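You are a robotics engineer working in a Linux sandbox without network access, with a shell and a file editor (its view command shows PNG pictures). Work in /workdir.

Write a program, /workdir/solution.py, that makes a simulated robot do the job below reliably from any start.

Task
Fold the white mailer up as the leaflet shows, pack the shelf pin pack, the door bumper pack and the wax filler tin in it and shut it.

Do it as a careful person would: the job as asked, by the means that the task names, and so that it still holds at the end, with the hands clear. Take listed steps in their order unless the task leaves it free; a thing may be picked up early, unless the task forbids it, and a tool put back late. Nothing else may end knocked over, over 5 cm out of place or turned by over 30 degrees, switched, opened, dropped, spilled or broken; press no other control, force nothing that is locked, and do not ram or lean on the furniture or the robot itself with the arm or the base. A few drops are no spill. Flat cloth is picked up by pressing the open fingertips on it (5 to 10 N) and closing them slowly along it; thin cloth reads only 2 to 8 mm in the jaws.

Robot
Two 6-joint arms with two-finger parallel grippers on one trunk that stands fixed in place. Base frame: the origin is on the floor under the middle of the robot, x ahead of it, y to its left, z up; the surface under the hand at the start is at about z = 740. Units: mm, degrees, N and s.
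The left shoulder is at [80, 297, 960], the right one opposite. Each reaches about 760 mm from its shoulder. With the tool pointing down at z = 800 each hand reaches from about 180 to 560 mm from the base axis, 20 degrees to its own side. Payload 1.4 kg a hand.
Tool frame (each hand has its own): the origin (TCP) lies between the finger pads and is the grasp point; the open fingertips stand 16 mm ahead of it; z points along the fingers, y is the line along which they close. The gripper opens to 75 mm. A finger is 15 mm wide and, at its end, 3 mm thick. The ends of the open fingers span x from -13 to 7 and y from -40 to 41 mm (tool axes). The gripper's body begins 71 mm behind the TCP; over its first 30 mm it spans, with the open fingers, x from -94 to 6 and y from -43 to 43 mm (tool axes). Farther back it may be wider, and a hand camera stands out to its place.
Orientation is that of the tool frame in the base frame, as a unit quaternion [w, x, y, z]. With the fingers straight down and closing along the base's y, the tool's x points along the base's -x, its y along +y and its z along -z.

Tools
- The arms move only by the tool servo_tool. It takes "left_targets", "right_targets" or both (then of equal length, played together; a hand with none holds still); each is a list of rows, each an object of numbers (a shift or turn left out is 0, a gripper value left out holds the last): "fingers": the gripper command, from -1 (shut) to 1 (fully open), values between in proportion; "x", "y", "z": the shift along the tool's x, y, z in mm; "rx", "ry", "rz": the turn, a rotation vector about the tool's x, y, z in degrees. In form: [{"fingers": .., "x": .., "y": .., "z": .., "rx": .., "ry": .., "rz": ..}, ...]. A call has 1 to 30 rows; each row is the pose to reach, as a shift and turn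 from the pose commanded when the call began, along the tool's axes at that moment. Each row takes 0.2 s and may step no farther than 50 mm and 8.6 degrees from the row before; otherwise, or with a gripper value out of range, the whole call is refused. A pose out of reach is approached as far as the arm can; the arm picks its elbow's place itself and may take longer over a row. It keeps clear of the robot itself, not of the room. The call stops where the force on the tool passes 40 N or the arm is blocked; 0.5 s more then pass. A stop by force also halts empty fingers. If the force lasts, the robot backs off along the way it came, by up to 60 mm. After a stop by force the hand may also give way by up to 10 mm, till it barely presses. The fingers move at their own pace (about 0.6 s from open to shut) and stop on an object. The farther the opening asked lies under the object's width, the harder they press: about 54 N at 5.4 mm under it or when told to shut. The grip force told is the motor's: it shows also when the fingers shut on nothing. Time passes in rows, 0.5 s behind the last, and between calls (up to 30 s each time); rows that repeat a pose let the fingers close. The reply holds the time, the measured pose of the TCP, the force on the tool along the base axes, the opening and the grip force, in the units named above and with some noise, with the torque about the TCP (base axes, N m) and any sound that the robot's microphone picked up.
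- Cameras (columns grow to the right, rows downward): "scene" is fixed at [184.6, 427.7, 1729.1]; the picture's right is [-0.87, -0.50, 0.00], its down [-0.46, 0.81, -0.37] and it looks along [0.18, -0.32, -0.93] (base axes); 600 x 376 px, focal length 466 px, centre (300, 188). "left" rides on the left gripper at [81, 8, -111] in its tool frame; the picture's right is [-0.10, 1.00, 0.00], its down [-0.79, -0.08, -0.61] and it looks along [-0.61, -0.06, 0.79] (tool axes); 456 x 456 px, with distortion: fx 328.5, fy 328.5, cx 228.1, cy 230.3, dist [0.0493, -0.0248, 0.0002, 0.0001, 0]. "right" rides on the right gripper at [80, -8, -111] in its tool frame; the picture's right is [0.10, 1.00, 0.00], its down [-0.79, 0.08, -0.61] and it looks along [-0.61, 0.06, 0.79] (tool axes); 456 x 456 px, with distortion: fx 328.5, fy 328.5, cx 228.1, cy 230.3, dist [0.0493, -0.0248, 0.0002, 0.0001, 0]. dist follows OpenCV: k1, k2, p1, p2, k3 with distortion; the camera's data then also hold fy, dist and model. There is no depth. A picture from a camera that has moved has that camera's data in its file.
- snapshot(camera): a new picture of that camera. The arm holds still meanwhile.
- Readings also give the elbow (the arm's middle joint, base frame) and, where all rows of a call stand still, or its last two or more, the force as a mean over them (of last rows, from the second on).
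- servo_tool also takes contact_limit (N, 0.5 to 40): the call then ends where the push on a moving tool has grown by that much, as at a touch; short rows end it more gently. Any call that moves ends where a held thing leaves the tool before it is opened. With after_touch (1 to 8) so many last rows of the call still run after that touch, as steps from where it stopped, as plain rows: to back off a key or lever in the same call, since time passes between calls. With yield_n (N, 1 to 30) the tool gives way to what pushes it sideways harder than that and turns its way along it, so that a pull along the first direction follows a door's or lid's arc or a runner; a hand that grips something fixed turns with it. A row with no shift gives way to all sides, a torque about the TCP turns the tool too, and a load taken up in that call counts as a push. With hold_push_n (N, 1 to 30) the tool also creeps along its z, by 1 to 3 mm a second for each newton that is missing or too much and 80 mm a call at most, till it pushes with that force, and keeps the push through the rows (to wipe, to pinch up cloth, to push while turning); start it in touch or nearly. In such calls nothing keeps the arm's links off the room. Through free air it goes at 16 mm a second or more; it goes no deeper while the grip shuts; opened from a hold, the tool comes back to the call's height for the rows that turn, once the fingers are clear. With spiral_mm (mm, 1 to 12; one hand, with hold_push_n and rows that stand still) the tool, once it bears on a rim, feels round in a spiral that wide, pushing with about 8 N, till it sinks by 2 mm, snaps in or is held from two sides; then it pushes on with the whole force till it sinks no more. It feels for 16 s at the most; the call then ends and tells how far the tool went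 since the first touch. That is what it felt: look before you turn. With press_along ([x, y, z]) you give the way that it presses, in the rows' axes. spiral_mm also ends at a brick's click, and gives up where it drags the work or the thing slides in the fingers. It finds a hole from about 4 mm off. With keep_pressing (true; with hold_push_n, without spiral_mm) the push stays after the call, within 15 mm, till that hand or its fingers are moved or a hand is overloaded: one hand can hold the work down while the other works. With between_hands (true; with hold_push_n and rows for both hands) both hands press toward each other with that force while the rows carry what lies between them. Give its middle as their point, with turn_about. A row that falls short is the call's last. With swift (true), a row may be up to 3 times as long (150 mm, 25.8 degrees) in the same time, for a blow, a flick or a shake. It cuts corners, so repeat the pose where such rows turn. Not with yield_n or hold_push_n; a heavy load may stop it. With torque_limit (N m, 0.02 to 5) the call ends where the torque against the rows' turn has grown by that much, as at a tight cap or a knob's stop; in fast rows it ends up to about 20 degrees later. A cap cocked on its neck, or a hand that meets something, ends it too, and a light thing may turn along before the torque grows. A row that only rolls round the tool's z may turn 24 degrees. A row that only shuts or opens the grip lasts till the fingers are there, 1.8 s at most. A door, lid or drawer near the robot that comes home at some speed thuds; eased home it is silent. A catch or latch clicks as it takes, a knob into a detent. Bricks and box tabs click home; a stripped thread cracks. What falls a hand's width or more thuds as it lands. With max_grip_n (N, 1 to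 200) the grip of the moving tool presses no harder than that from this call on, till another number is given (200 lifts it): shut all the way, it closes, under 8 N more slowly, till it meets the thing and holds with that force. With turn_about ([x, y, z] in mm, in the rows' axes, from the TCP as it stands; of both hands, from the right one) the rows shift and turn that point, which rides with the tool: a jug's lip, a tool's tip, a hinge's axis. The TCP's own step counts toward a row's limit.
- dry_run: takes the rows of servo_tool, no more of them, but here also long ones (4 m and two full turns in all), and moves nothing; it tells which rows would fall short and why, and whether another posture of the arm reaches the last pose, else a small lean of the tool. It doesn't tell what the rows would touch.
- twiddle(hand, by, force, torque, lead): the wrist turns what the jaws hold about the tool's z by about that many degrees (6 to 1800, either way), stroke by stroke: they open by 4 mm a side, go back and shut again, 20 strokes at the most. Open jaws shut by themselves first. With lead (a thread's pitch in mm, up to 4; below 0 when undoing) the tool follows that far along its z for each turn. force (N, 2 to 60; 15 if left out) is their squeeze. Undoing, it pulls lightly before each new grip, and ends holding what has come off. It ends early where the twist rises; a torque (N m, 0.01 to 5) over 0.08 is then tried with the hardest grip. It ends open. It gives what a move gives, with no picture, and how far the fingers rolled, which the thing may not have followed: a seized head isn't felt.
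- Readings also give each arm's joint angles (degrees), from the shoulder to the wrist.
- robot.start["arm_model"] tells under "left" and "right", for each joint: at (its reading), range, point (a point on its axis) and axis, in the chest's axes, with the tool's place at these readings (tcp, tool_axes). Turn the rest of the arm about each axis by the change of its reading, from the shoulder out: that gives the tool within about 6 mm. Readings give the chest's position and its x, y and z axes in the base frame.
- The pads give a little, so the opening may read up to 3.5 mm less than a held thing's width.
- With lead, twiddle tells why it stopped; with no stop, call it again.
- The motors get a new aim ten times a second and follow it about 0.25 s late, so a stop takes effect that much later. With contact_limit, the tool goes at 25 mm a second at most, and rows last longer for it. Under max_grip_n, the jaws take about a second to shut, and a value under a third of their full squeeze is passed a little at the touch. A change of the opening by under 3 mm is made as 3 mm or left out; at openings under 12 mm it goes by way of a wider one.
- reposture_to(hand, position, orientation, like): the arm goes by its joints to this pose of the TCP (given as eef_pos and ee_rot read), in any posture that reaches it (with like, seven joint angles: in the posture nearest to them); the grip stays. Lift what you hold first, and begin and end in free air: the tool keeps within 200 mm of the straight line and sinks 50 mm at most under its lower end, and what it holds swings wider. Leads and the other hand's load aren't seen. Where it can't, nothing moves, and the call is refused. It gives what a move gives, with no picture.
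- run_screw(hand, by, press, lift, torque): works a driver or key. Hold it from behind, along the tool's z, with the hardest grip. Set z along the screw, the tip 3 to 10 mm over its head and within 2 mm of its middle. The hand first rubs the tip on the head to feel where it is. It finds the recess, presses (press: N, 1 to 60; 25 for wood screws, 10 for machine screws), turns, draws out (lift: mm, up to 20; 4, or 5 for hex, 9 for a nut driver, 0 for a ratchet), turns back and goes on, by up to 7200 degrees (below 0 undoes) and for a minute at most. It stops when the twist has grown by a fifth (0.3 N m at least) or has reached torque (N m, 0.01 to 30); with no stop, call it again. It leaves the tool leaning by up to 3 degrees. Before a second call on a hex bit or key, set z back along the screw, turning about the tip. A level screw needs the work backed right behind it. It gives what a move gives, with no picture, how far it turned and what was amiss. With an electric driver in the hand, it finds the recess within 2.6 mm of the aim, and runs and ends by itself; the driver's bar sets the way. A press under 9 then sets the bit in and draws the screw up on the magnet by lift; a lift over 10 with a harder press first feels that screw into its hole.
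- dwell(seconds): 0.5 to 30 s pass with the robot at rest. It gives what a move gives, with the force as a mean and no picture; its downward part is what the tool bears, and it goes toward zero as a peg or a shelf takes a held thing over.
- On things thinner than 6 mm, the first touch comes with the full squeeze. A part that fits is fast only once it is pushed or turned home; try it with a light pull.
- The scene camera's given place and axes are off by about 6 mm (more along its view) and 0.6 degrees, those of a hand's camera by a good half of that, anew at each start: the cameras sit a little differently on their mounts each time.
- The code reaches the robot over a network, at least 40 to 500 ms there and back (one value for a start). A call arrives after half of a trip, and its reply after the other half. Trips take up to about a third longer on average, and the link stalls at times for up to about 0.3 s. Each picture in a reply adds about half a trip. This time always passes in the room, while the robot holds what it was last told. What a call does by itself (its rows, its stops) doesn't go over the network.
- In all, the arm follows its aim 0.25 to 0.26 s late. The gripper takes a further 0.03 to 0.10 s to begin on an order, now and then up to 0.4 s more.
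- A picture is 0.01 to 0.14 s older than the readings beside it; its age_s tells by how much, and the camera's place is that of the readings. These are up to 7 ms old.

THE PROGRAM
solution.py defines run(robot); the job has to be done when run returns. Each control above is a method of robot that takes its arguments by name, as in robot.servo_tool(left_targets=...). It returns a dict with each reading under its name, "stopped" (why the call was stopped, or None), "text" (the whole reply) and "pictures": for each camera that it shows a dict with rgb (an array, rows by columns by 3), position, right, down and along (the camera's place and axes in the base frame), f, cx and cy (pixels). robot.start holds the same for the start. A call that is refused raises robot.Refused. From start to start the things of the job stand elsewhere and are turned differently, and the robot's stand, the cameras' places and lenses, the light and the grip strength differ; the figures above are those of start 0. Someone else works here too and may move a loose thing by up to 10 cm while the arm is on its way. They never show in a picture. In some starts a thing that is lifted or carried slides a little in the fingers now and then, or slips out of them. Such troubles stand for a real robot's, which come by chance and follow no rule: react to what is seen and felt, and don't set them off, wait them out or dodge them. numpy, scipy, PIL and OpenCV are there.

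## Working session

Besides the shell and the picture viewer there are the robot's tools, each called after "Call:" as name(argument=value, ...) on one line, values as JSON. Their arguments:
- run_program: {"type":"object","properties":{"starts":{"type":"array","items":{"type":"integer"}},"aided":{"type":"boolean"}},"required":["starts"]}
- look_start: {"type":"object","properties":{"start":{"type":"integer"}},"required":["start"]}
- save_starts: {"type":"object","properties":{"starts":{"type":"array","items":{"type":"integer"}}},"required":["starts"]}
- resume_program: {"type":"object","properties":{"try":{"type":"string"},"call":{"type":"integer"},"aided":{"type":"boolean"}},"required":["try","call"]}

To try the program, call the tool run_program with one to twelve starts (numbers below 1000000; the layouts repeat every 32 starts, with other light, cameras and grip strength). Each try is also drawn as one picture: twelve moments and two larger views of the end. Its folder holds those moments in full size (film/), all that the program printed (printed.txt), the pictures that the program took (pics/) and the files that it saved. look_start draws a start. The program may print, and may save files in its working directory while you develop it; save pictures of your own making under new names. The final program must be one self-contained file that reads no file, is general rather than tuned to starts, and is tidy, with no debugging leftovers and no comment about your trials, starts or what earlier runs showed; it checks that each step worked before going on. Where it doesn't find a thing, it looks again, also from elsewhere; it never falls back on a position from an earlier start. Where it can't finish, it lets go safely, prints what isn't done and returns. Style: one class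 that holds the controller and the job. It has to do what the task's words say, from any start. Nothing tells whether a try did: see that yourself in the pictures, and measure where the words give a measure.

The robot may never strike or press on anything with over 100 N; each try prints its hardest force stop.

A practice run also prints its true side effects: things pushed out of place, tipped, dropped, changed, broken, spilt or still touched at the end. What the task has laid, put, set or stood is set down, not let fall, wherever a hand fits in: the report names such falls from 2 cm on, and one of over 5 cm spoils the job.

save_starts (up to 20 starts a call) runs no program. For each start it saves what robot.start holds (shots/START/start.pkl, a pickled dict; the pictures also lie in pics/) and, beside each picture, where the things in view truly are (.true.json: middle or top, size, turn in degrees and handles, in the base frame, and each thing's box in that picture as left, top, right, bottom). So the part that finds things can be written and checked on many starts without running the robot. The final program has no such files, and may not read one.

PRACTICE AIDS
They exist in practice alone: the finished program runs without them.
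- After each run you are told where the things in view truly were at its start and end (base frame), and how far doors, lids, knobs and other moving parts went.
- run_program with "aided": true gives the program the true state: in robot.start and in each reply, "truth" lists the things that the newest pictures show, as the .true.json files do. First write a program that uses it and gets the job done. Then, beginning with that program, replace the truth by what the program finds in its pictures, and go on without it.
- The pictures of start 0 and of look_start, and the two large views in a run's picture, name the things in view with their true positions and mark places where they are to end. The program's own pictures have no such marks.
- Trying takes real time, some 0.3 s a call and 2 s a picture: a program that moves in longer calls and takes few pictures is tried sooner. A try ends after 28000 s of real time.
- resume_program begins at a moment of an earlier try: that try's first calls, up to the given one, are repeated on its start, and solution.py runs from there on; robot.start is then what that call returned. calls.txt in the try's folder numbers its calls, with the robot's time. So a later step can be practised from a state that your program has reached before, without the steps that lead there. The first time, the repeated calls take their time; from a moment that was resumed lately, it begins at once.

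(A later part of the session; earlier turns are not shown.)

```bash
cd /workdir; cat src/a_math.py src/b_motion.py
```

```text
"""Folds a roll-end mailer from its flat blank, packs three things in it and shuts it.

Units are mm, degrees and N. The box frame stands on the table under the middle of the
mailer's floor, with +y toward the lid; its +x side is called right. A hinge frame has x
along the unfolded flap, y along the crease and z toward the inside of the box.
"""
import re
from contextlib import suppress
from itertools import islice, product
from types import SimpleNamespace

import cv2
import numpy as np
from scipy.spatial.transform import Rotation

L, R = 'left', 'right'
SIGN = {L: 1, R: -1}
TABLE = 740.0
TIP = np.array([2.5, 0.0, 16.0])                    # middle between the fingertips, tool frame
PALM = np.array([6.0, 0.0, -71.0])                  # front edge of the gripper's body
LIMITS = np.array([[-148, 173], [-88, 118], [2, 175], [-88, 88], [2, 178], [-118, 118]], float)
BACKLASH = np.array([0.14, 0.05, 0, 0.05, 0.08, 0.05])   # how far each joint trails its motor ...
STICTION = np.array([0.38, 0.9, 0.7, 0.5, 0.28, 0.42]) + BACKLASH      # ... and its aim
GEARING = np.array([0.993] * 5 + [1])                    # degrees that a joint turns for each that is read
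HOME = np.array([20, 40, 70, 60, 90, 0.0])               # a posture in the middle of the work
STIFFNESS = np.array([80.0, 80, 80, 10, 10, 10])         # N m per radian
DOWN = np.diag([-1.0, 1, -1])
PINS, BUMPERS, TIN = 'shelf pin pack', 'door bumper pack', 'wax filler tin'
SIZES = {PINS: (45, 70, 18), BUMPERS: (42, 60, 17), TIN: (48, 48, 18)}
HUES = {PINS: (133, 15, 0.14),                      # direction of log(red, blue over green), its leeway,
        BUMPERS: (309, 19, 0.26),                   # and its least strength
        TIN: (220, 22, 0.16)}
BERTHS = {PINS: (-42, 0, -90, (28, 32), -9),        # place in the box, the hand's heading there, how far it may
          BUMPERS: (28, -19, 0, (18, 36), -3),      # lean that way, and its tilt away from the nearest wall
          TIN: (36, 29, -90, (40, 40), 3)}


def sin(a):
    return np.sin(np.radians(a))


def cos(a):
    return np.cos(np.radians(a))


def wrap(a):
    return (a + 180) % 360 - 180


def norm(v):
    return np.linalg.norm(v, axis=-1)


def heading(v):
    return np.degrees(np.arctan2(v[1], v[0]))


def pose(rot=np.eye(3), p=(0, 0, 0)):
    T = np.eye(4)
    T[:3, :3], T[:3, 3] = rot, p
    return T


def shift(x=0, y=0, z=0):
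    return pose(p=(x, y, z))


def rx(a):
    return pose([[1, 0, 0], [0, cos(a), -sin(a)], [0, sin(a), cos(a)]])


def ry(a):
    return pose([[cos(a), 0, sin(a)], [0, 1, 0], [-sin(a), 0, cos(a)]])


def rz(a):
    return pose([[cos(a), -sin(a), 0], [sin(a), cos(a), 0], [0, 0, 1]])


def turn(v):
    return pose(Rotation.from_rotvec(np.radians(v)).as_matrix())


def awry(error):
    """The pose for a shift and a turn, given as six numbers."""
    return shift(*error[:3]) @ turn(error[3:6])


def turn_of(T):
    return np.degrees(Rotation.from_matrix(T[:3, :3]).as_rotvec())


def inv(T):
    return pose(T[:3, :3].T, -T[:3, :3].T @ T[:3, 3])


def apply(T, p):
    return np.asarray(p, float) @ T[:3, :3].T + T[:3, 3]


def blend(A, B, t):
    """The tool pose a share t of the way from A to B, with the fingertips going straight."""
    T = A @ turn(t * turn_of(inv(A) @ B))
    return shift(*((1 - t) * apply(A, TIP) + t * apply(B, TIP) - apply(T, TIP))) @ T


def flat(x, y, yaw):
    return shift(x, y, TABLE) @ rz(yaw)


def unflat(T):
    return np.array([T[0, 3], T[1, 3], heading(T[:3, 0])])


def tool(camera, lean=0, toward=0):
    """Tool pose with the fingertips at the origin, pointing down, the camera at heading
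    `camera`; its body then leans by `lean` to the heading `toward`."""
    return rz(toward) @ ry(lean) @ rz(camera - toward - 180) @ pose(DOWN) @ shift(*-TIP)


def links(hand, q):
    """Frames of the six joints and of the tool."""
    s = SIGN[hand]
    steps = [shift(60, 300 * s, 960) @ rz(-s * q[0]), shift(20) @ ry(q[1]),
             shift(z=264) @ ry(q[2] - 90), shift(245, 0, 60) @ ry(q[3] - 90),
             shift(z=-74) @ rx(s * (q[4] - 90)), rz(s * q[5]) @ pose(DOWN), shift(44, 0, 166.3)]
    frames = [steps[0]]
    for step in steps[1:]:
        frames.append(frames[-1] @ step)
    return frames


def forward(hand, q):
    return links(hand, q)[-1]


def inverse(hand, T):
    """Joint angles for a tool pose, and how much room is left till the arm is stretched out."""
    s = SIGN[hand]
    w = apply(T, [-44, 0, -166.3]) - [60, 300 * s, 960]
    azimuth = heading(w)
    local = rz(-azimuth) @ T
    yaw = np.degrees(np.arcsin(np.clip(local[1, 2], -1, 1)))
    pitch = heading([-local[2, 2], -local[0, 2]])
    roll = heading((rx(-yaw) @ ry(-pitch) @ local @ pose(DOWN))[:3, 0])
    out, up = norm(w[:2]) - 20 + 74 * sin(pitch), w[2] + 74 * cos(pitch)
    upper, fore, span = 264, np.hypot(245, 60), np.hypot(out, up)
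    inner = np.clip((upper ** 2 + span ** 2 - fore ** 2) / (2 * upper * span), -1, 1)
    bend = np.clip((span ** 2 - upper ** 2 - fore ** 2) / (2 * upper * fore), -1, 1)
    shoulder = heading([up, out]) - np.degrees(np.arccos(inner))
    elbow = np.degrees(np.arccos(bend)) + heading([245, 60])
    q = np.array([-s * azimuth, shoulder, elbow, pitch - shoulder - elbow + 180, 90 + s * yaw, s * roll])
    return q, (upper + fore - span) / 2


def jacobian(hand, q, point):
    """Metres that a point of the tool moves per radian of each joint."""
    s, F = SIGN[hand], links(hand, q)
    axes = [-s * F[0][:3, 2], F[1][:3, 1], F[2][:3, 1], F[3][:3, 1], s * F[4][:3, 0], -s * F[5][:3, 2]]
    return np.cross(axes, apply(F[6], point) - [f[:3, 3] for f in F[:6]]).T / 1000


def spheres(hand, F):
    """Middles and radii of balls that roughly cover the hand, its camera and the forearm with link frames F."""
    middles = list(apply(F[6], [[0, 0, 0], [81, 8 * SIGN[hand], -111], [-44, 0, -60], [-44, 0, -120]]))
    middles += [F[4][:3, 3], F[3][:3, 3], (F[2][:3, 3] + F[3][:3, 3]) / 2]
    return np.array(middles), np.array([20, 30, 62, 55, 48, 45, 45])


def headroom(T):
    """How high the gripper's body and its camera stay over the table."""
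    corners = [(x, y, -71) for x in (-94, 6) for y in (-43, 43)] + [(102, y, z) for y in (-29, 29) for z in (-99, -129)]
    return apply(T, corners)[:, 2].min() - TABLE


def clearance(q):
    """Least gap between the two arms, and between either and the robot's own bench or shoulders."""
    balls = [spheres(hand, links(hand, angles)) for hand, angles in q.items()]
    gaps = [(np.hypot(np.maximum(p[:, 0] - 165, 0), np.maximum(p[:, 2] - 845, 0)) - r).min() for p, r in balls]
    gaps += [(np.hypot(p[:4, 0] - 60, abs(p[:4, 1]) - 300) - r[:4] - 55).min() for p, r in balls]
    if len(balls) == 2:
        (a, ra), (b, rb) = balls
        gaps.append((norm(a[:, None] - b) - ra[:, None] - rb).min())
    return min(gaps)


def build_panels():
    """name: (parent, hinge frame in the parent's frame, outline in its own frame)."""
    def mirrored(half):
        return half + [(x, -y) for x, y in half[::-1]]

    def sided(points, s):
        return [(x, s * y) for x, y in points][::s]

    ear = [(0, 2.6), (55.9, 3.4), (55.9, 46.7), (31.5, 60.2), (0, 62.4)]
    wing = [(0, 1.6), (18.7, 7.6), (28.7, 15.6), (38.7, 27.1), (55.5, 52.8), (55.5, 92.8), (0, 112.6)]
    panels = {
        'floor': (None, shift(z=1.5), mirrored([(-93.2, -61.5), (93.2, -61.5)])),
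        'front': ('floor', shift(y=-61.5) @ rz(-90),
                  mirrored([(0, -90), (64.3, -90), (64.3, -11.2), (56.4, -7.9), (53.1, -0.1)])),
        'back': ('floor', shift(y=61.5) @ rz(90), mirrored([(0, -90), (64.9, -90)])),
        'lid': ('back', shift(64.9), mirrored([(0, -81.3), (119.9, -81.3)])),
        'tuck': ('lid', shift(119.9), mirrored([(0, -77), (36.7, -76.2), (51, -70.3), (56.9, -56)]))}
    for side, s in ((R, 1), (L, -1)):
        panels[side + ' outer'] = ('floor', shift(93.2 * s) @ rz(90 - 90 * s), mirrored([(0, -62.7), (65, -62.7)]))
        panels[side + ' top'] = (side + ' outer', shift(65), mirrored([(0, -58.7), (6.8, -58.7)]))
        panels[side + ' inner'] = (side + ' top', shift(6.8), mirrored([(0, -58.6), (61.5, -55.7)]))
        panels[side + ' front ear'] = ('front', shift(y=90 * s) @ rz(90 * s), sided(ear, -s))
        panels[side + ' back ear'] = ('back', shift(y=-90 * s) @ rz(-90 * s), sided(ear, s))
        panels[side + ' wing'] = ('lid', shift(y=-81.3 * s) @ rz(-90 * s), sided(wing, s))
    return panels


PANELS = build_panels()

class Job:
    def __init__(self, robot):
        self.robot = robot
        self.reply = robot.start
        self.bracket = {h: inv(self.read(h)) @ self.given(robot.start['pictures'][h]) for h in SIGN}
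        self.error = {'scene': np.zeros(6), L: np.zeros(18), R: np.zeros(18)}   # of camera, joints and shoulder
        self.stand = {h: self.footing(h) for h in SIGN}
        self.sent = {h: self.read(h) for h in SIGN}       # the pose that the robot was last told
        self.q = {h: self.joints(h) for h in SIGN}        # the joint angles last aimed at
        self.way = {h: np.zeros(6) for h in SIGN}         # the way that each joint last went
        self.trim = {h: np.zeros(6) for h in SIGN}
        self.force = {h: np.zeros(3) for h in SIGN}       # what each hand is to press with ...
        self.contact = {h: TIP for h in SIGN}             # ... at this point of the tool
        self.gap = {h: 75.0 for h in SIGN}
        self.told = dict.fromkeys(SIGN)                   # the opening that the robot was last told
        self.heard = ''
        self.bench = (385, 170, -90)                      # where both hands reach the mailer best
        self.box = flat(*self.bench)
        self.angle = dict.fromkeys(PANELS, 0.0)
        self.doubt = {}                                   # how far off the angle of each bent flap may be
        self.things = {}                                  # name: (x, y, yaw) of what is still to be packed
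        self.load = None                                  # the thing in the right hand and the pose that took it
        self.near = self.far = self.left = self.right = 0     # how far the table is known to be free

    # ---------------------------------------------------------------- arms

    def read(self, hand):
        w, x, y, z = self.reply[hand + '_ee_rot']
        return pose(Rotation.from_quat([x, y, z, w]).as_matrix(), self.reply[hand + '_eef_pos'])

    def joints(self, hand, read=None):
        """The joint angles behind the play in the gears, for a pose as the motors tell it."""
        q = inverse(hand, self.read(hand) if read is None else read)[0]
        return q - BACKLASH * np.clip(2 * (inverse(hand, self.sent[hand])[0] - q) / STICTION, -1, 1)

    def footing(self, hand):
        """Where the arm truly stands. Its errors are counted about the tool's home, as they cancel there."""
        told, bent = (forward(hand, HOME + offset)[:3, 3] for offset in (0, self.error[hand][6:12]))
        return shift(*told) @ awry(self.error[hand][12:]) @ ry(-0.65) @ shift(*-bent)

    def limbs(self, hand, q):
        """True frames of the joints and of the tool."""
        return self.stand[hand] @ links(hand, HOME + GEARING * (q - HOME) + self.error[hand][6:12])

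    def place(self, hand, q):
        return self.limbs(hand, q)[-1]

    def reach(self, hand, T):
        """Joint angles that truly give a tool pose, and how much room is left to any limit of the arm."""
        q, room = inverse(hand, inv(self.stand[hand]) @ T)
        q = HOME + (q - HOME - self.error[hand][6:12]) / GEARING
        return q, min(room, (q - LIMITS[:, 0]).min(), (LIMITS[:, 1] - q).min())

    def actual(self, hand):
        return self.place(hand, self.joints(hand))

    def aim(self, hand):
        return self.place(hand, self.q[hand])

    def opening(self, hand):
        return self.reply[hand + '_finger_gap']

    def solve(self, hand, T):
        """Joint angles for a tool pose. At the edge of the reach the tool leans a little about its fingertips."""
        tip = apply(T, TIP)
        pivot = shift(*tip) @ rz(heading(tip[:2] - (60, 300 * SIGN[hand])))
        for lean in sorted(range(-14, 15), key=abs):
            q, room = self.reach(hand, pivot @ ry(lean) @ inv(pivot) @ T)
            if room >= 1:
                return q
        raise Trouble(f'the {hand} hand cannot reach {tip.round()}')

    def choose(self, hand, options, poses, room=6, over=0):
        """The first option whose poses the hand reaches with room to spare and with its body
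        that much over the table, else the roomiest."""
        return max(options, key=lambda option: min(
            room, *(min(self.reach(hand, T)[1], headroom(T) - over) for T in poses(*option))))

    def play(self, paths, gaps=None, forces=None, **options):
        """Runs paths of joint angles. The aims lead the soft joints by their friction
        and by what it takes to press with the wanted force."""
        aims, fingers = {}, {}
        for hand, path in paths.items():
            before = self.force[hand]
            after = np.array((forces or {}).get(hand, before), float)
            aims[hand] = [inverse(hand, self.sent[hand])[0]]
            for i, q in enumerate(path):
                last = self.force[hand]
                self.force[hand] = before + (after - before) * min(1, (i + 1) / np.clip(len(path) - 1, 1, 3))
                self.way[hand] = np.clip(self.way[hand] + (q - self.q[hand]) / 0.2, -1, 1)
                self.q[hand] = q
                J = jacobian(hand, q, self.contact[hand])
                give = np.degrees(np.r_[self.force[hand] @ J[:, :3], min(last, self.force[hand], key=norm) @ J[:, 3:]] / STIFFNESS)
                aim = q + STICTION * self.way[hand] + self.trim[hand] + give
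                for _ in range(20 if norm(give) else 0):  # the robot takes no aim in its bench or far from the tool
                    far = norm((forward(hand, aim) - forward(hand, q))[:3, 3]) > 128
                    if not far and clearance({hand: aim}) > 4:
                        break
                    aim -= give / 20 * np.repeat([far, 1], 3)
                aims[hand].append(np.clip(aim, LIMITS[:, 0] + 1, LIMITS[:, 1] - 1))
            wanted = (gaps or {}).get(hand)
            fingers[hand] = np.broadcast_to(self.gap[hand] if wanted is None else wanted, len(path))
            self.gap[hand] = fingers[hand][-1]
        self.stream([{h: (forward(h, aims[h][i + 1]), fingers[h][i]) for h in paths}
                     for i in range(len(path))], options)

    def stream(self, rows, options):
        """Sends rows of {hand: (pose, opening)} in as many calls as it takes. A stop makes both
        hands forget their aims; after a harmless one they take them up again."""
        idle, repeated = {h: (self.sent[h], self.gap[h]) for h in SIGN if h not in rows[0]}, False
        for _ in range(40):
            fine, before = [], self.sent
            for row in rows:
                steps = [inv(before[h]) @ T for h, (T, _) in row.items()]
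                n = int(max(max(norm(D[:3, 3]) / 45, norm(turn_of(D)) / 8.2) for D in steps)) + 1
                fine += [{h: (blend(before[h], T, (i + 1) / n), gap) for h, (T, gap) in row.items()} for i in range(n)]
                before = {h: T for h, (T, _) in row.items()}
            targets = {}
            for row in fine[:30]:
                for hand, (T, gap) in row.items():
                    D = inv(self.sent[hand]) @ T
                    values = dict(zip(('x', 'y', 'z', 'rx', 'ry', 'rz'), map(float, [*D[:3, 3], *turn_of(D)])))
                    if hand not in idle and (gap != self.told[hand] or 'max_grip_n' in options):
                        values['fingers'], self.told[hand] = float(np.clip(gap / 37.5 - 1, -1, 1)), gap
                    targets.setdefault(hand + '_targets', []).append(values)
            self.reply = self.robot.servo_tool(**targets, **options)
            self.heard += self.reply.get('heard', '')
            stopped = self.reply['stopped']
            short = [key for key in self.reply if 'out of reach' in key]
            done = min(30, len(fine))
            self.sent.update({hand: T for hand, (T, _) in fine[done - 1].items()})
            lost = [hand for hand in SIGN if stopped or any(hand in key for key in short)]
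            self.sent.update({hand: self.read(hand) for hand in lost})
            self.told.update(dict.fromkeys(lost))
            if short and not (stopped or repeated) and all(norm((self.actual(h) - self.aim(h))[:3, 3]) < 25 for h in lost):
                rows, repeated = fine[-1:] * 3, True      # the hand has got there, and only its aim is lost
                continue
            if short or (stopped and 'left the tool' not in stopped):
                for hand in lost:
                    self.q[hand], self.force[hand] = self.joints(hand), np.zeros(3)
                raise Trouble(stopped or f'{short[0]}: {self.reply[short[0]]}')
            rows = fine[done:]
            if stopped:
                found = re.search(r'row (\d+)', stopped)
                rows = [{**idle, **row} for row in fine[min(int(found[1]) if found else done, len(fine) - 1):]]
                options = {key: value for key, value in options.items() if key != 'max_grip_n'}
            if not rows:
                return
        raise Trouble('a move does not come to its end')

    def move_both(self, goals, gaps=None, forces=None, step=30, swing=6, by_joints=False, wait=0, **options):
        """Leads each hand through its list of poses; an opening may be given for each pose."""
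        gaps = gaps or {}
        paths, fingers = {h: [] for h in goals}, {h: [] for h in goals}
        at, opening = {h: self.aim(h) for h in goals}, dict(self.gap)
        for k in range(len(next(iter(goals.values())))):
            def between(h, t):
                if by_joints:
                    return self.place(h, (1 - t) * self.reach(h, at[h])[0] + t * self.solve(h, goals[h][k]))
                return blend(at[h], goals[h][k], t)

            parts = [inv(between(h, i / 4)) @ between(h, (i + 1) / 4) for h in goals for i in range(4)]
            n = int(4 * max(max(norm(D[:3, 3]) / step, norm(turn_of(D)) / swing) for D in parts) - 1e-3) + 1
            for h in goals:
                paths[h] += [self.solve(h, between(h, (i + 1) / n)) for i in range(n)]
                if np.ndim(gaps.get(h)):
                    fingers[h] += list(np.linspace(opening[h], gaps[h][k], n + 1)[1:])
                    opening[h] = gaps[h][k]
                else:
                    fingers[h] += [self.gap[h] if gaps.get(h) is None else gaps[h]] * n
                at[h] = goals[h][k]
        self.play({h: p + p[-1:] * wait for h, p in paths.items()},
                  {h: f + f[-1:] * wait for h, f in fingers.items()}, forces, **options)

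    def move(self, hand, poses, gap=None, force=None, **options):
        self.move_both({hand: poses if isinstance(poses, list) else [poses]}, {hand: gap},
                       None if force is None else {hand: force}, **options)

    def press(self, hand, down, rows=4):
        self.play({hand: [self.q[hand]] * rows}, forces={hand: (0, 0, -down)})

    def fingers(self, hand, gap, rows=2, **options):
        self.play({hand: [self.q[hand]] * rows}, {hand: gap}, **options)

    def dwell(self, seconds):
        """A crease that is held for a while keeps more of its bend."""
        self.reply = self.robot.dwell(seconds=seconds)
        self.heard += self.reply.get('heard', '')

    def grip(self, hand, newtons):
        """Shuts the fingers where they are and tells the opening."""
        self.fingers(hand, 0, rows=4, max_grip_n=newtons)
        return self.opening(hand)

    def settle(self, hand):
        """Works off what is left of the hand's error in free air."""
        for _ in range(2):
            if norm(apply(self.actual(hand), TIP) - apply(self.aim(hand), TIP)) < 1.2:
                return
            error = self.q[hand] - self.joints(hand)
            slack = inverse(hand, self.sent[hand])[0] - self.joints(hand)
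            self.way[hand] = np.where(abs(error) > 0.08, np.sign(error), np.clip(slack / STICTION, -1, 1))
            self.trim[hand] += np.where(error * slack > 0, np.clip(slack - STICTION * self.way[hand], -1, 1)
                                        * (abs(slack) > STICTION), 0)
            self.play({hand: [self.q[hand]]})

    def relax(self, hand):
        """Aims the hand at where it is, so that it no longer strains at what it touches."""
        self.q[hand], self.way[hand], self.trim[hand] = self.joints(hand), np.zeros(6), np.zeros(6)
        self.play({hand: [self.q[hand]] * 2}, forces={hand: (0, 0, 0)})

    def close_in(self, goals, most):
        """Moves the aims on by what the loaded fingertips fall short of their goals."""
        for _ in range(2):
            lag = {h: apply(T, TIP) - apply(self.actual(h), TIP) for h, T in goals.items()}
            self.move_both({h: [shift(*np.clip(lag[h], -np.array(most), most)) @ self.aim(h)] for h in goals}, step=8, wait=1)

    def raised(self, T, height):
        return shift(z=max(0, TABLE + height - apply(T, TIP)[2])) @ T

    def travel(self, goals, gaps=None, height=100, **options):
        """Takes hands up to a height, across and down to their goals; round by their own
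        sides where the direct way is too narrow."""
        for hand in goals:
            self.trim[hand], self.contact[hand] = np.zeros(6), TIP
        if any(norm(self.force[h]) or apply(self.aim(h), TIP)[2] < TABLE + height - 5 for h in goals):
            self.move_both({h: [self.raised(self.aim(h), height)] for h in goals}, forces={h: (0, 0, 0) for h in goals})
        stops = {h: [self.raised(T, height), T] for h, T in goals.items()}
        over = {h: self.solve(h, stops[h][0]) for h in goals}
        room = [clearance({**self.q, **{h: (1 - t) * self.q[h] + t * over[h] for h in goals}}) for t in np.linspace(0, 1, 15)]
        if min(room) < min(room[0], room[-1], 8) - 3 or any(self.parked(h) for h in goals):
            stops = {h: [self.aside(h)] + stops[h] for h in goals}
        self.move_both(stops, gaps, step=42, swing=8, by_joints=True, wait=2, **options)

    def aside(self, hand):
        return shift(270, 400 * SIGN[hand], TABLE + 200) @ tool(180)

    def nook(self, hand):
        """Where a hand waits: swung out so far that the arm hides nothing from the scene camera."""
        shoulder = shift(60, 300 * SIGN[hand])
        return shoulder @ rz({L: 70, R: -30}[hand]) @ inv(shoulder) @ self.aside(hand)

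    def parked(self, hand):
        return norm((self.aim(hand) - self.nook(hand))[:3, 3]) < 20

    def park(self, *hands, height=100):
        hands = [hand for hand in hands if not self.parked(hand)]
        if hands:
            self.travel({h: self.aside(h) for h in hands}, height=height)
            self.move_both({h: [self.nook(h)] for h in hands}, step=42, swing=8, by_joints=True)

    # ---------------------------------------------------------------- the mailer's geometry

    def hinge(self, name, angle=None, box=None):
        """Frame of a panel's crease."""
        parent, frame, _ = PANELS[name]
        if parent is None:
            return (self.box if box is None else box) @ frame
        return self.panel(parent, angle, box) @ frame

    def panel(self, name, angle=None, box=None):
        return self.hinge(name, angle, box) @ ry(-(angle or self.angle)[name])

    def touches(self, hand, postures, margin):
        """Whether an arm comes that near to a raised flap in any of these postures."""
        balls = [spheres(hand, self.limbs(hand, q)) for q in postures]
        middles, radii = np.vstack([p for p, _ in balls]), np.hstack([r + margin for _, r in balls])
        for name, (_, _, outline) in PANELS.items():
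            frame = self.panel(name)
            p = apply(inv(frame), middles)
            beyond = np.maximum(0, np.maximum(np.min(outline, 0) - p[:, :2], p[:, :2] - np.max(outline, 0)))
            if frame[2, 2] < 0.99 and (np.hypot(norm(beyond), p[:, 2]) < radii).any():
                return True
        return False

    def across(self, H, x, z, tilt, along=0, lean=0, aside=0):
        """Tool pose that closes across the crease H. The point `aside` from the middle of the
        fingertips toward the crease's parent lies at (x, z), and `along` farther from the robot
        than the crease's origin. The body tilts over the parent and leans toward the robot."""
        away = np.sign(H[0, 1] - H[1, 1] / 3)
        return H @ shift(x, along * away, z) @ ry(-tilt) @ shift(aside) @ tool(-90 * away, lean, -90 * away)
```

```bash
cd /workdir; cat src/c_vision.py; cat src/dev.py
```

```text
    # ---------------------------------------------------------------- seeing

    def develop(self, camera, picture):
        """Frees a picture of its distortion and marks where the arms hide the view."""
        f, centre = picture['f'], np.array([picture['cx'], picture['cy']])
        lens = np.array([[f, 0, centre[0]], [0, picture.get('fy', f), centre[1]], [0, 0, 1]])
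        ideal = np.array([[f, 0, centre[0]], [0, f, centre[1]], [0, 0, 1]])
        size = np.array(picture['rgb'].shape[1::-1])
        maps = cv2.initUndistortRectifyMap(lens, np.array(picture.get('dist', [0] * 5), float), None, ideal, size, cv2.CV_32FC1)
        rgb = cv2.remap(np.asarray(picture['rgb'], np.float32), *maps, cv2.INTER_CUBIC, borderMode=cv2.BORDER_REPLICATE)
        rgb = np.maximum(cv2.GaussianBlur(rgb, (0, 0), 0.6), 0)
        shot = SimpleNamespace(camera=camera, f=f, centre=centre, size=size, rgb=rgb, given=self.given(picture),
                               light=np.log(rgb[..., 2] * 0.5 + rgb[..., 1] * 0.5 + 15), wobble=np.zeros(6))
        if camera in SIGN:
            shot.q = self.joints(camera, shot.given @ inv(self.bracket[camera]))
        free = np.zeros(rgb.shape[:2], np.uint8)
        free[(maps[0] > 1) & (maps[1] > 1) & (maps[0] < size[0] - 2) & (maps[1] < size[1] - 2)] = 1
        for hand in SIGN:
            parts = arm_parts(self.limbs(hand, shot.q if hand == camera else self.joints(hand)), self.opening(hand))
            for corners in parts[-3:] if hand == camera else parts:
                uv, depth = pixels(shot, self.viewpoint(shot), corners)
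                if depth.max() > 40:
                    cv2.fillConvexPoly(free, cv2.convexHull(uv.astype(np.int32)), 0)
        shot.free = cv2.erode(free, np.ones((7, 7)))
        return shot

    @staticmethod
    def given(picture):
        axes = np.c_[picture['right'], picture['down'], picture['along']]
        return pose(Rotation.from_matrix(axes).as_matrix(), picture['position'])

    def shoot(self, camera):
        return self.develop(camera, self.robot.snapshot(camera=camera)['pictures'][camera])

    def viewpoint(self, shot):
        """The camera's pose for a picture, with all that is known of its errors."""
        name = shot.camera
        T = self.place(name, shot.q) @ self.bracket[name] if name in SIGN else shot.given
        return T @ awry(self.error[name]) @ awry(shot.wobble)

    def frames(self):
        """For each panel, the move from its place in the flat blank to where it is."""
        return np.array([self.panel(name) for name in NAMES]) @ UNFOLD

    def match(self, shots, doubt, reach):
        """Sets the mailer's edges against the pictures. Tells for each point its panel, how it moves
        with each unknown, the steps of brightness near it, and how near the camera is."""
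        frames, found = self.frames(), []
        for i, shot in enumerate(shots):
            camera = self.viewpoint(shot)
            owner, place, slope = visible_edges(frames, shot, camera)
            if not len(owner):
                continue
            wrench, blocks = np.c_[slope, np.radians(np.cross(place, slope))], []
            for key, sigma in doubt.items():
                twists = np.zeros((len(sigma), 6))
                if key in ('box', shot.camera, i) or key in PANELS:
                    for k, change in enumerate(np.eye(len(sigma)) * 1e-3):
                        before = self.panel(key if key in PANELS else 'floor')
                        self.nudge(shots, key, change)
                        D = camera @ inv(self.viewpoint(shot)) @ self.panel(key if key in PANELS else 'floor') @ inv(before)
                        self.nudge(shots, key, -change)
                        twists[k] = np.r_[D[:3, 3], turn_of(D)] * 1e3
                blocks.append(wrench @ twists.T * (CARRIES[key][owner, None] if key in PANELS else 1))
            off, clear, free = steps_near(shot, pixels(shot, camera, place)[0], unit(slope @ camera[:3, :2]), reach)
            found.append([a[free] for a in (owner, np.hstack(blocks), off, clear, norm(place - camera[:3, 3]))])
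        if not found:
            raise Trouble('the mailer is out of sight')
        return [np.concatenate(parts) for parts in zip(*found)]

    def nudge(self, shots, key, change):
        if key == 'box':
            self.box = flat(*(unflat(self.box) + change))
        elif key in PANELS:
            self.angle[key] += change[0]
        elif key in self.error:
            self.error[key] += change
            self.stand.update({key: self.footing(key)} if key in SIGN else {})
        else:
            shots[key].wobble += change

    def fit(self, shots, doubt, search=True):
        """Adjusts the unknowns, each known so far to within its doubt, till the mailer's edges fall on
        those in the pictures. Tells the doubt that is left and the share of edges that were found."""
        doubt = {key: np.atleast_1d(np.array(sigma, float)) for key, sigma in doubt.items()}
        ends = np.cumsum([len(sigma) for sigma in doubt.values()])
        where = {key: slice(end - len(sigma), end) for (key, sigma), end in zip(doubt.items(), ends)}
        sigma = np.hstack(list(doubt.values()))
        moved = np.hstack([shots[key].wobble if isinstance(key, int) else self.error.get(key, 0 * doubt[key]) for key in doubt])
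        spread = sigma.copy()
        for key in ['box'] + [name for name in NAMES if doubt.get(name, 0) > 2.5] if search else []:
            part, size = where[key], doubt[key]
            if key == 'box':
                grid, starts, spread[part] = np.array(list(product(np.linspace(-2.6, 2.6, 19), repeat=3))) * size, [0], size / 7
            else:
                n = int(size[0] * 0.3 + 0.5)
                grid, starts, spread[part] = np.arange(-4, 4.1)[:, None], 8 * np.arange(-n, n + 1), 0.6
            best = (-np.inf, None)
            for start in starts:
                self.nudge(shots, key, start + 0 * size)
                owner, J, off, clear, _ = self.match(shots, doubt, 60 if key == 'box' else 30)
                self.nudge(shots, key, -start + 0 * size)
                use = np.ones(len(J), bool) if key == 'box' else CARRIES[key][owner]
                J, off, clear = J[use], off[use], clear[use]
                width = np.sqrt(1 + J ** 2 @ spread ** 2)[:, None]
                table = (clear[..., None] * np.exp(-0.5 * ((np.arange(-64, 65) - off[..., None]) / width[..., None]) ** 2)).max(1)
                index = np.clip(J[:, part] @ grid.T + 64.5, 0, 128).astype(int)
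                score = np.take_along_axis(table / np.sqrt(width), index, 1).sum(0) - 0.5 * (((start + grid) / size) ** 2).sum(1)
                best = max(best, (score.max(), start + grid[score.argmax()]), key=lambda choice: choice[0])
            self.nudge(shots, key, best[1])
            moved[part] += best[1]
        for loose in (1, 0.4, 0.1):
            owner, J, off, clear, distance = self.match(shots, doubt, 30 if loose == 1 else 12)
            change, rows = np.zeros(len(sigma)), np.arange(len(J))
            width = np.sqrt(J ** 2 @ spread ** 2) * loose * search + 1 + 2 * loose
            for share in (1, 1, 0.8, 0.6, 0.5):
                miss = off - (J @ change)[:, None]
                weights = clear / (1 + (miss / np.maximum(width * share, 1)[:, None]) ** 2) ** 2
                pick = weights.argmax(1)
                weight = weights[rows, pick] / np.maximum(width * share / 2, 1)
                information = J.T @ (J * weight[:, None]) + np.diag(sigma ** -2)
                change = np.linalg.solve(information, J.T @ (weight * off[rows, pick]) - moved / sigma ** 2)
            moved += change
            for key, part in where.items():
                self.nudge(shots, key, change[part])
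        left = np.sqrt(np.diag(np.linalg.inv(information)))
        met = ((abs(miss) < 2) & (clear > 0.1)).any(1)
        return SimpleNamespace(left={key: left[part] for key, part in where.items()}, owner=owner, met=met, distance=distance)

    def bent(self, name, angle, doubt=12):
        self.angle[name], self.doubt[name] = angle, doubt

    def fix(self, name, angle):
        self.angle[name] = angle
        self.doubt.pop(name, None)

    def look(self, *hands, doubt=5):
        """Measures the mailer's place and its flaps' angles with the scene camera and those of some hands."""
        return self.study([self.shoot(camera) for camera in ('scene', *hands)], doubt)

    def study(self, shots, doubt):
        """Fits the mailer to pictures; searches round its last place if it matches poorly there.
        Tells the share of its edges that were found."""
        box, angle, fits = self.box, dict(self.angle), []
        wobbles = {i: WOBBLE if shot.camera in SIGN else WOBBLE * (2, 2, 4, 0.3, 0.3, 0.3) for i, shot in enumerate(shots)}
        for handicap in (0, 0.15):
            if handicap:
                self.scan(shots, unflat(box)[2] + 3 * np.arange(-doubt - 10, doubt + 11), 110 + 3 * doubt)
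            found = self.fit(shots, {'box': (doubt, doubt, 0.4 * doubt), **wobbles, **self.doubt})
            fits.append((found.met.sum() / max(70, len(found.met)) - handicap, found, self.box, self.angle))
            self.box, self.angle = box, dict(angle)
            if fits[-1][0] > 0.6:
                break
            for shot in shots:
                shot.wobble[:] = 0
        share, found, *place = max(fits, key=lambda fit: fit[0])
        if share < 0.35:
            raise Trouble('the mailer is not to be seen')
        self.box, self.angle = place
        for name in self.doubt:
            afar = 0.25 if self.doubt[name] > 4 and 'ear' not in name else 0
            weight = CARRIES[name][found.owner] * np.where(found.distance < 400, 1, afar)
            if weight @ found.met > max(8, 0.65 * weight.sum()) and found.left[name][0] < 1.5:
                self.doubt[name] = 2
            else:
                self.angle[name] = angle[name]
        return share

    def measure(self, hand, *names):
        """Looks till the angles of these flaps are known, also from other places."""
        self.look(hand)
        for name in names:
            for view in ((0, 0), (70, 20, 90), (-70, 20, -90), (0, 35)):
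                middle = apply(self.panel(name), (*np.mean(PANELS[name][2], 0), 0))
                if self.doubt[name] > 4 and self.face(hand, middle, 130, *view):
                    self.look(hand)
            if self.doubt[name] > 4:
                raise Trouble(f'the {name} flap is not to be seen')

    def approach(self, hand, goal, gap, height=100, flap=None, doubt=5, **options):
        """Goes to the pose that `goal` tells and looks from there, above all at one flap; goes again
        if the mailer is found elsewhere."""
        if flap:
            self.doubt[flap] = max(self.doubt[flap], 8) if flap in self.doubt else 1
        for _ in range(3):
            T = goal()
            self.travel({hand: T}, {hand: gap}, height, **options)
            self.look(hand, doubt=doubt)
            if norm(apply(goal(), TIP) - apply(T, TIP)) < 10 and norm(turn_of(inv(T) @ goal())) < 10:
                return
        raise Trouble('the mailer does not stay in its place')

    def scan(self, shots, yaws, span=900):
        """Looks for the mailer's outline within a span of its last place, in pictures laid flat on the table."""
        x, y = np.meshgrid(np.arange(0, 900, 4.0), np.arange(-400, 700, 4.0))
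        field, best = np.zeros((2, *x.shape), np.float32), (-np.inf, None)
        for shot in shots:
            uv, depth = pixels(shot, self.viewpoint(shot), np.dstack([x, y, 0 * x + TABLE + 2]))
            uv = uv.astype(np.float32)
            light = cv2.GaussianBlur(cv2.remap(shot.light, uv, None, cv2.INTER_LINEAR), (0, 0), 0.7)
            fall = -np.array(np.gradient(light))[::-1]
            free = cv2.erode(cv2.remap(shot.free, uv, None, cv2.INTER_NEAREST), np.ones((3, 3))) * (depth > 30)
            field += fall / np.hypot(np.hypot(*fall), 0.06) * free
        field = [cv2.GaussianBlur(part, (0, 0), 1) for part in field]
        camera, place = self.viewpoint(shots[0]), unflat(self.box)[:2]
        whole = SimpleNamespace(f=shots[0].f, centre=np.array([2000, 2000]), size=np.array([4000, 4000]))
        for yaw in yaws:
            self.box = flat(*place, yaw)
            _, points, slope = visible_edges(self.frames(), whole, camera)
            sight = points - camera[:3, 3]
            cells = ((points + sight * ((TABLE + 2 - points[:, 2]) / sight[:, 2])[:, None])[:, :2] - place) / 4 + 90.5
            stencil = np.zeros((181, 181, 2), np.float32)
            np.add.at(stencil, tuple(np.clip(cells, 0, 180).astype(int).T[::-1]), unit(slope[:, :2]))
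            score = sum(cv2.filter2D(field[k], -1, stencil[..., k], borderType=cv2.BORDER_CONSTANT) for k in (0, 1))
            score *= np.hypot(x - place[0], y - place[1]) < span
            best = max(best, (score.max(), (x.flat[score.argmax()], y.flat[score.argmax()], yaw)), key=lambda choice: choice[0])
        self.box = flat(*best[1])

    def face(self, hand, target, distance, roll=0, lean=0, toward=0):
        """Takes a hand to where, that far from a point, its camera has it in free view; tells whether it got there.
        It rolls and leans as told, counted from the way to the shoulder, and leans on as the reach calls for."""
        home = heading(np.array([60, 300 * SIGN[hand]]) - target[:2])
        top = max(apply(self.panel(name), (max(outline)[0], 0, 0))[2] for name, (_, _, outline) in PANELS.items()) - TABLE
        for more in sorted(range(-24, 61, 6), key=abs):
            T = shift(*target) @ rz(home) @ ry(more) @ tool(roll, lean, toward) @ shift(distance * 0.3 - 36, 0, -distance)
            q, room = self.reach(hand, T)
            if (room > 10 and clearance({**self.q, hand: q}) > 20 and headroom(T) > 50 and T[2, 3] > TABLE + 0.6 * distance
                    and T[0, 3] > 190 and not self.touches(hand, np.linspace(self.q[hand], q, 6)[2:], 20)):
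                with suppress(Trouble):
                    self.travel({hand: T}, height=min(top + 65, 110))
                    return True
                break
        return False

    def survey(self, hand):
        """Pictures of the flat blank from many postures."""
        spots = apply(self.box, cuboid((-110, 110), (-62, 62, 140), [3]))
        spots = sorted(spots, key=lambda p: norm(p[:2] - (60, 300 * SIGN[hand])))
        views = ((270, 0), (130, 80), (190, 20, 28, 90), (110, 0, 36), (190, -20, 28, -90), (130, -80), (90, -20),
                 (220, 50), (220, -50), (160, 0, 14, 90), (160, 0, 14, -90))
        shots = (self.shoot(hand) for i, view in enumerate(views) if any(self.face(hand, spots[k], *view) for k in (i % 3, 0)))
        return list(islice(shots, 7))

    def register(self, shot):
        """Shifts a picture's viewpoint till it agrees with the blank; tells whether it shows enough of it."""
        box, camera = self.box, self.viewpoint(shot)
        for start in sorted(product((0, 35, -35), repeat=2), key=norm):
            self.box, shot.wobble = shift(*start) @ box, np.zeros(6)
            with suppress(Trouble):
                self.fit([shot], {'box': (12, 12, 4), 0: (3, 3, 6, 1.5, 1.5, 1.5)})
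                found = self.fit([shot], {'box': (3, 3, 1), 0: (6, 6, 9, 3, 3, 3)}, search=False)
                if found.met.sum() > max(40, 0.75 * len(found.met)):
                    D = inv(camera) @ box @ inv(self.box) @ self.viewpoint(shot)
                    self.box, shot.wobble = box, np.r_[D[:3, 3], turn_of(D)]
                    return True
        self.box = box
        return False

    def adjust(self, shots):
        """Finds the errors of the arms and cameras from pictures of the flat blank, leaving out
        pictures that don't agree with the rest; tells whether enough of them do."""
        shots = [shot for shot in shots if self.register(shot)]
        arm = (2.5, 2.5, 2.5, 0.35, 0.35, 0.35, 0.7, 0.6, 0.6, 2.5, 2, 3, 4, 4, 4, 0.3, 0.3, 0.01)
        while min(sum(shot.camera == hand for shot in shots) for hand in SIGN) >= 4:
            self.fit(shots, {'box': (30, 30, 5), 'scene': (5, 5, 9, 0.5, 0.5, 0.5), L: arm, R: arm,
                             **dict.fromkeys(range(len(shots)), WOBBLE)}, search=False)
            odd = [norm(shot.wobble / WOBBLE) for shot in shots]
            if max(odd) < 6:
                return True
            del shots[np.argmax(odd)]
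        return False

    def calibrate(self):
        """Finds the blank and learns from pictures of it how the arms and cameras truly stand; tells the pictures."""
        first = self.develop('scene', self.robot.start['pictures']['scene'])
        self.park(L, R)
        for _ in range(3):
            shots = [self.shoot('scene')]
            self.scan([first, *shots], range(-180, 180, 4))
            self.study(shots, 5)
            before = self.box
            for hand in SIGN:
                shots += self.survey(hand)
                self.park(hand)
            first = self.shoot('scene')
            self.study([first], 5)
            shots[0].wobble[:] = 0
            if norm(unflat(self.box) - unflat(before)) < 2 and self.adjust(shots):
                return shots
        raise Trouble('the pictures of the blank do not agree')

    def lay_flat(self, shot, x, y, height=0):
        """The logarithms of a picture's colours on a grid over the table, and where nothing hides the view."""
        camera, points = self.viewpoint(shot), np.dstack([x, y, 0 * x + TABLE + height])
        uv, depth = pixels(shot, camera, points)
        free = cv2.remap(shot.free, uv.astype(np.float32), None, cv2.INTER_NEAREST) * (depth > 30)
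        free *= pierce(self.frames(), camera[:3, 3], points.reshape(-1, 3)).max(0).reshape(x.shape) < 0
        return np.log(cv2.remap(shot.rgb, uv.astype(np.float32), None, cv2.INTER_LINEAR) + 8), free

    def table_edge(self, shots):
        """How far ahead the table begins: the farthest long edge that runs across before the robot."""
        x, y = np.meshgrid(np.arange(150, 410, 2.0), np.arange(-560, 500, 4.0))
        steps, seen = 0, 30
        for level, free in (self.lay_flat(shot, x, y) for shot in shots):
            free = cv2.erode(free, np.ones((3, 9)))[:, 3:-3]
            steps += (np.clip(norm(level[:, 6:] - level[:, :-6]) / 0.2 - 0.4, 0, 1) * free).sum(0)
            seen += free.sum(0)
        share = steps / seen
        return x[0, 3:-3][share >= min(0.68, share.max())].max() - 4

    def table_side(self, shots):
        """How far to the right the table is seen to be free of the dark strips that lie there."""
        x, y = np.meshgrid(self.near + np.arange(100, 300, 4.0), np.arange(-90, -240, -3.0))
        dark, seen = 0, 0
        for level, free in (self.lay_flat(shot, x, y) for shot in shots):
            if free.sum() > 300:
                dark += ((level.max(2) < np.percentile(level.max(2)[free > 0], 70) - 0.4) * free).sum(1)
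                seen += free.sum(1)
        return y[np.logical_or(dark > 0.45 * seen, seen < 20)].max(initial=y.min())

    def tint(self, name, shot, middle, cells, size):
        """The picture laid flat at the height of a thing's top: its hues, how much of that thing's colour
        they hold, and where nothing hides the view."""
        steps = (np.arange(2 * cells + 1) - cells) * size
        level, free = self.lay_flat(shot, *np.meshgrid(middle[0] + steps, middle[1] + steps), SIZES[name][2])
        hue = level[..., ::2] - level[..., 1:2]
        hue = (hue - (np.median(hue[free > 0], 0) if free.any() else 0)) @ rz(HUES[name][0])[:2, :2]
        return hue, (np.maximum(hue[..., 0] - 1.5 * abs(hue[..., 1]), 0) * free).astype(np.float32), free.astype(np.float32)

    def spot(self, name, shot, middle, span):
        """Looks for a thing within a span of a place. Tells how well the best find matches, and its (x, y, yaw)."""
        height = SIZES[name][2]
        eye, best = self.viewpoint(shot)[:3, 3], (0, None)
        blobs = cv2.GaussianBlur(np.minimum(self.tint(name, shot, middle, span // 4, 4.0)[1], 0.45), (0, 0), 3.5)
        blobs[:, middle[0] + 4 * (np.arange(len(blobs)) - span // 4) < self.near + 10] = 0
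        peaks = np.argwhere((blobs == cv2.dilate(blobs, np.ones((11, 11)))) & (blobs > 0.06))
        for peak in sorted(peaks, key=lambda peak: -blobs[tuple(peak)])[:6]:
            near = middle + (peak[::-1] - span // 4) * 4.0
            hue, tint, free = self.tint(name, shot, near, 75, 1.0)
            core = np.s_[55:96, 55:96]
            strength, (_, leeway, least) = np.percentile(tint[core], 88), HUES[name]
            likeness = np.clip((leeway - abs(heading((hue * tint[..., None] ** 2)[core].sum((0, 1))))) / 5, 0, strength > least)
            patches = cv2.findContours(np.uint8(tint > least / 2), cv2.RETR_EXTERNAL, cv2.CHAIN_APPROX_SIMPLE)[0]
            tint, filled = np.minimum(tint / max(least, 0.7 * strength), 1), np.zeros_like(tint)
            for patch in patches:                       # print and glare belong to the thing
                cv2.fillConvexPoly(filled, cv2.convexHull(patch), 1)
            tint = np.maximum(tint, cv2.erode(filled, np.ones((5, 5))))
            foot = (eye[:2] - near) * height / (eye[2] - TABLE)
            for yaw in ([0] if name == TIN else range(0, 180, 2)) if likeness else []:
                top = outline_of(name, yaw)
                outline = 0.875 * top if name == TIN else np.r_[top, top * (1 - height / (eye[2] - TABLE)) + foot]
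                inside = np.zeros((131, 131), np.float32)
                cv2.fillConvexPoly(inside, cv2.convexHull(((outline + 65) * 16).astype(np.int32)), 1, shift=4)
                stencil = (3 * inside - 2 * cv2.dilate(inside, np.ones((7, 7)))) / inside.sum()
                score = cv2.filter2D((tint - 0.25) * free, -1, stencil, borderType=cv2.BORDER_CONSTANT)[50:101, 50:101]
                row, column = np.unravel_index(score.argmax(), score.shape)
                best = max(best, (score.max() * likeness, (near[0] + column - 25, near[1] + row - 25, yaw)),
                           key=lambda choice: choice[0])
        return best

    def sight(self, name, shots, middle=(480, -40), span=360):
        """Notes the place of a thing if the pictures show it; tells whether they do."""
        score, place = max((self.spot(name, shot, np.array(middle), span) for shot in shots), key=lambda find: find[0])
        seen = score > (0.38 if span > 100 else 0.25)
        if seen:
            self.things[name] = place
        return seen

    def find(self, *names):
        """Looks all over the table for things, also from other places."""
        known = [self.things[name][:2] for name in names if name in self.things]
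        for target in (None, *known, (400, -130), (600, -130), (450, -250), (300, -80), (450, 50), (680, -40)):
            if target is None or self.face(R, np.array([*target, TABLE]), 220):
                shots = [self.shoot('scene'), self.shoot(R)]
                names = [name for name in names if not self.sight(name, shots)]
                if not names:
                    return
        raise Trouble(f'the {names[0]} is not to be seen')

Job.STEPS=['calibrate','clear','turn','front','carry','front_ears','crease_sides','back_ears','left_side','right_side','pack','wings','tuck','lid']
FIRST=FIRST or 'calibrate'
import sys, pickle, traceback, builtins, time
np.set_printoptions(precision=1,suppress=True,linewidth=200)
LOG=open('log.txt','w')
def print(*a): LOG.write(' '.join(map(str,a))+'\n'); LOG.flush()
REC=open('rec.pkl','wb')
def tname(n):
    n=n[13:].replace(' wall top',' top').replace(' wall','').replace('lid wing','wing').replace(' flap','')
    return n
def short(n): return ''.join(w[0] for w in n.split()) if ' ' in n else n
class Proxy:
    def __init__(s,r,n): s.r=r; s.n=n; s.start=r.start; s.Refused=r.Refused; s.truth={}; s.age={}; s.B=None; s.eat(r.start)
    def eat(s,r):
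        for t in r.get('truth',[]):
            if 'now' in t and t['name'].startswith('white mailer '): s.truth[tname(t['name'])]=t['now']; s.age[tname(t['name'])]=s.n
            if t['name']=='white mailer': s.B=(*t['centre'][:2],t['yaw'],t['tilt'])
            if not t['name'].startswith('white'): s.truth[t['name']]=t
    def __getattr__(s,name):
        def call(**k):
            r=getattr(s.r,name)(**k); s.n+=1; s.eat(r)
            if r.get('stopped') or r.get('heard'): print(f'  [{s.n}] !!',(r.get('stopped') or '')[:70],r.get('heard',''))
            return r
        return call
class Dev(Job):
    seen={}; bias=None
    def note(s,tag,hand=None):
        p=s.robot; ch={k:v for k,v in p.truth.items() if k in PANELS and abs(v-s.seen.get(k,0))>(0.5 if k in('back','front') else 1.4)}; s.seen.update(ch); o=''
        if p.B and norm(np.subtract(p.B,s.seen.get('B',0)))>1.9: s.seen['B']=p.B; o=f' B{tuple(round(v) for v in p.B)}'.replace(', ',',')
        if hand:
            Bi=inv(s.box); t=apply(Bi@s.actual(hand),TIP); e=t-apply(Bi@s.aim(hand),TIP); I=lambda v:'['+' '.join(map(str,v.round().astype(int)))+']'
            o=f'{hand[0]} {I(t)} e{I(e)} F{I(Bi[:3,:3]@s.reply[hand+"_force"])} g{s.opening(hand)}/{s.reply[hand+"_grip_force"]:.0f}'+o
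        print(f'[{p.n}] {tag}',o,*[f'{short(k)}:{v:.0f}' for k,v in ch.items()])
    def report(s):
        if s.robot.B: print('   items',*[f"{k[:4]} {apply(inv(flat(*s.robot.B[:3])),t['centre']).round()} {wrap(t['yaw']-s.robot.B[2]):.0f} t{t['tilt']}" for k,t in s.robot.truth.items() if k in SIZES])
    def troubled(s,t):
        print(f'  [{s.robot.n}] TROUBLE',str(t)[:110],'@',' '.join(f'{f.name}:{f.lineno}' for f in traceback.extract_tb(t.__traceback__)[::-1] if f.name not in('stream','play','move','move_both','attempt','<listcomp>')))
        for c in ('scene',L,R): s.shoot(c)
        s.note('then',L); s.note('then',R)
    def keepit(s,**k): pickle.dump(k,REC); REC.flush()
    def develop(s,cam,p):
        shot=Job.develop(s,cam,p); r=s.robot; shot.id=(r.n,cam)
        s.keepit(kind='shot',id=shot.id,cam=cam,p={**p,'rgb':cv2.imencode('.jpg',np.asarray(p['rgb']),[1,97,0x7,0x111111])[1]},reply={k:v for k,v in s.reply.items() if k not in('pictures','truth','text')},
            sent=dict(s.sent),truth=dict(r.truth),B=r.B,box=s.box,angle=dict(s.angle),bracket=s.bracket,error=s.error)
        return shot
    def study(s,shots,doubt):
        p=s.robot; before=dict(s.doubt); fresh={k:v for k,v in p.truth.items() if k in PANELS and p.age.get(k,-9)>=p.n-len(shots)}; box0=s.box
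        who=[f.name for f in traceback.extract_stack()[::-1] if f.name not in('study','look','measure','approach')][0]
        s.keepit(kind='study',ids=[x.id for x in shots],box=s.box,angle=dict(s.angle),doubt=before,arg=doubt,truth=fresh,B=p.B,error=s.error,bias=s.bias,who=who)
        t0=time.process_time(); o=''
        try: share=Job.study(s,shots,doubt); o+=f'{share:.2f}'
        except Trouble:
            if not (FIX and p.B): raise
            o+='LOST'
        if p.B:
            e=unflat(s.box)-p.B[:3]-(0 if s.bias is None else s.bias); e[2]=wrap(e[2]); o+=f' e{e}' if abs(e).max()>2 else ''
            if FIX and s.bias is not None and (abs(e)>(6,6,2.5)).any(): s.box=flat(*(p.B[:3]+s.bias)); o+=' FIXBOX'
        for k in PANELS:
            d=s.angle[k]-fresh.get(k,s.angle[k])
            if before.get(k,0)>4 or abs(d)>3: o+=f' {short(k)}={s.angle[k]:.0f}({d:+.0f}~{s.doubt.get(k,0):.0f})'+'?'*(k not in fresh)
            if FIX and k in before and abs(d)>5 and not (s.doubt[k]>4 and who in('pinch_up','stand_up','twist_in','raise_back')): s.angle[k]=fresh[k]; o+='FIX'
        s.note(f'look {who} {o}'+(f' {time.process_time()-t0:.0f}s' if time.process_time()-t0>3 else ''))
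        return share
    def sight(s,name,shots,middle=(480,-40),span=360):
        p=s.robot; s.keepit(kind='sight',name=name,ids=[x.id for x in shots],middle=middle,span=span,box=s.box,angle=dict(s.angle),truth=p.truth.get(name),error=s.error,bias=s.bias)
        ok=Job.sight(s,name,shots,middle,span); t=p.truth.get(name); o=''
        if ok and t:
            b=np.zeros(3) if s.bias is None else s.bias; tr=np.array([*t['centre'][:2],t.get('yaw',0)])+b; e=s.things[name]-tr; e[2]=wrap(2*e[2])/2*(name!=TIN); o=f'e{e.round()}'
            if FIX and abs(e).max()>20: s.things[name]=tuple(tr); o+=' FIX'
        print(f'[{p.n}] sight {name[:4]}',np.round(s.things[name]) if ok else 'NONE',o); return ok
    def calibrate(s):
        shots=Job.calibrate(s)
        if s.robot.B: s.bias=unflat(s.box)-s.robot.B[:3]; s.bias[2]=0
        print('  bias',s.bias,'L',s.error[L][6:12],'R',s.error[R][6:12],'edge',s.table_edge(shots)); return shots
    def table_side(s,shots):
        y=Job.table_side(s,shots); print('  side',y); return y
def run(robot):
    st=pickle.loads(STATE) if STATE else None
    p=Proxy(robot,st['n'] if st else 0)
    if st: p.start={**robot.start,'pictures':{h:robot.snapshot(camera=h)['pictures'][h] for h in SIGN}}; p.n+=2
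    j=Dev(p); states={}
    if st: j.__dict__.update(st['job']); p.truth={**st['truth'],**p.truth}; p.B=p.B or st['B']; Dev.seen=dict(st['truth'])
    def keep(name):
        states[name]=pickle.dumps(dict(n=p.n,job={k:v for k,v in j.__dict__.items() if k not in('robot','reply','found')},truth=p.truth,B=p.B)); pickle.dump(states,open('states.pkl','wb'))
    steps=Job.STEPS[Job.STEPS.index(FIRST):]
    try:
        for name in steps:
            keep(name); print(f'== {name} [{p.n}] t={j.reply["time_s"]:.0f}')
            if name==UNTIL: break
            j.attempt(getattr(j,'step_'+name),j.recover)
        else: keep('end'); print(f'== end [{p.n}] t={j.reply["time_s"]:.0f}')
    except Exception:
        print('  File '+' < '.join(f'{f.name}:{f.lineno}' for f in traceback.extract_tb(sys.exc_info()[2])[::-1])+'\n'+repr(sys.exc_info()[1]))
    return j
```

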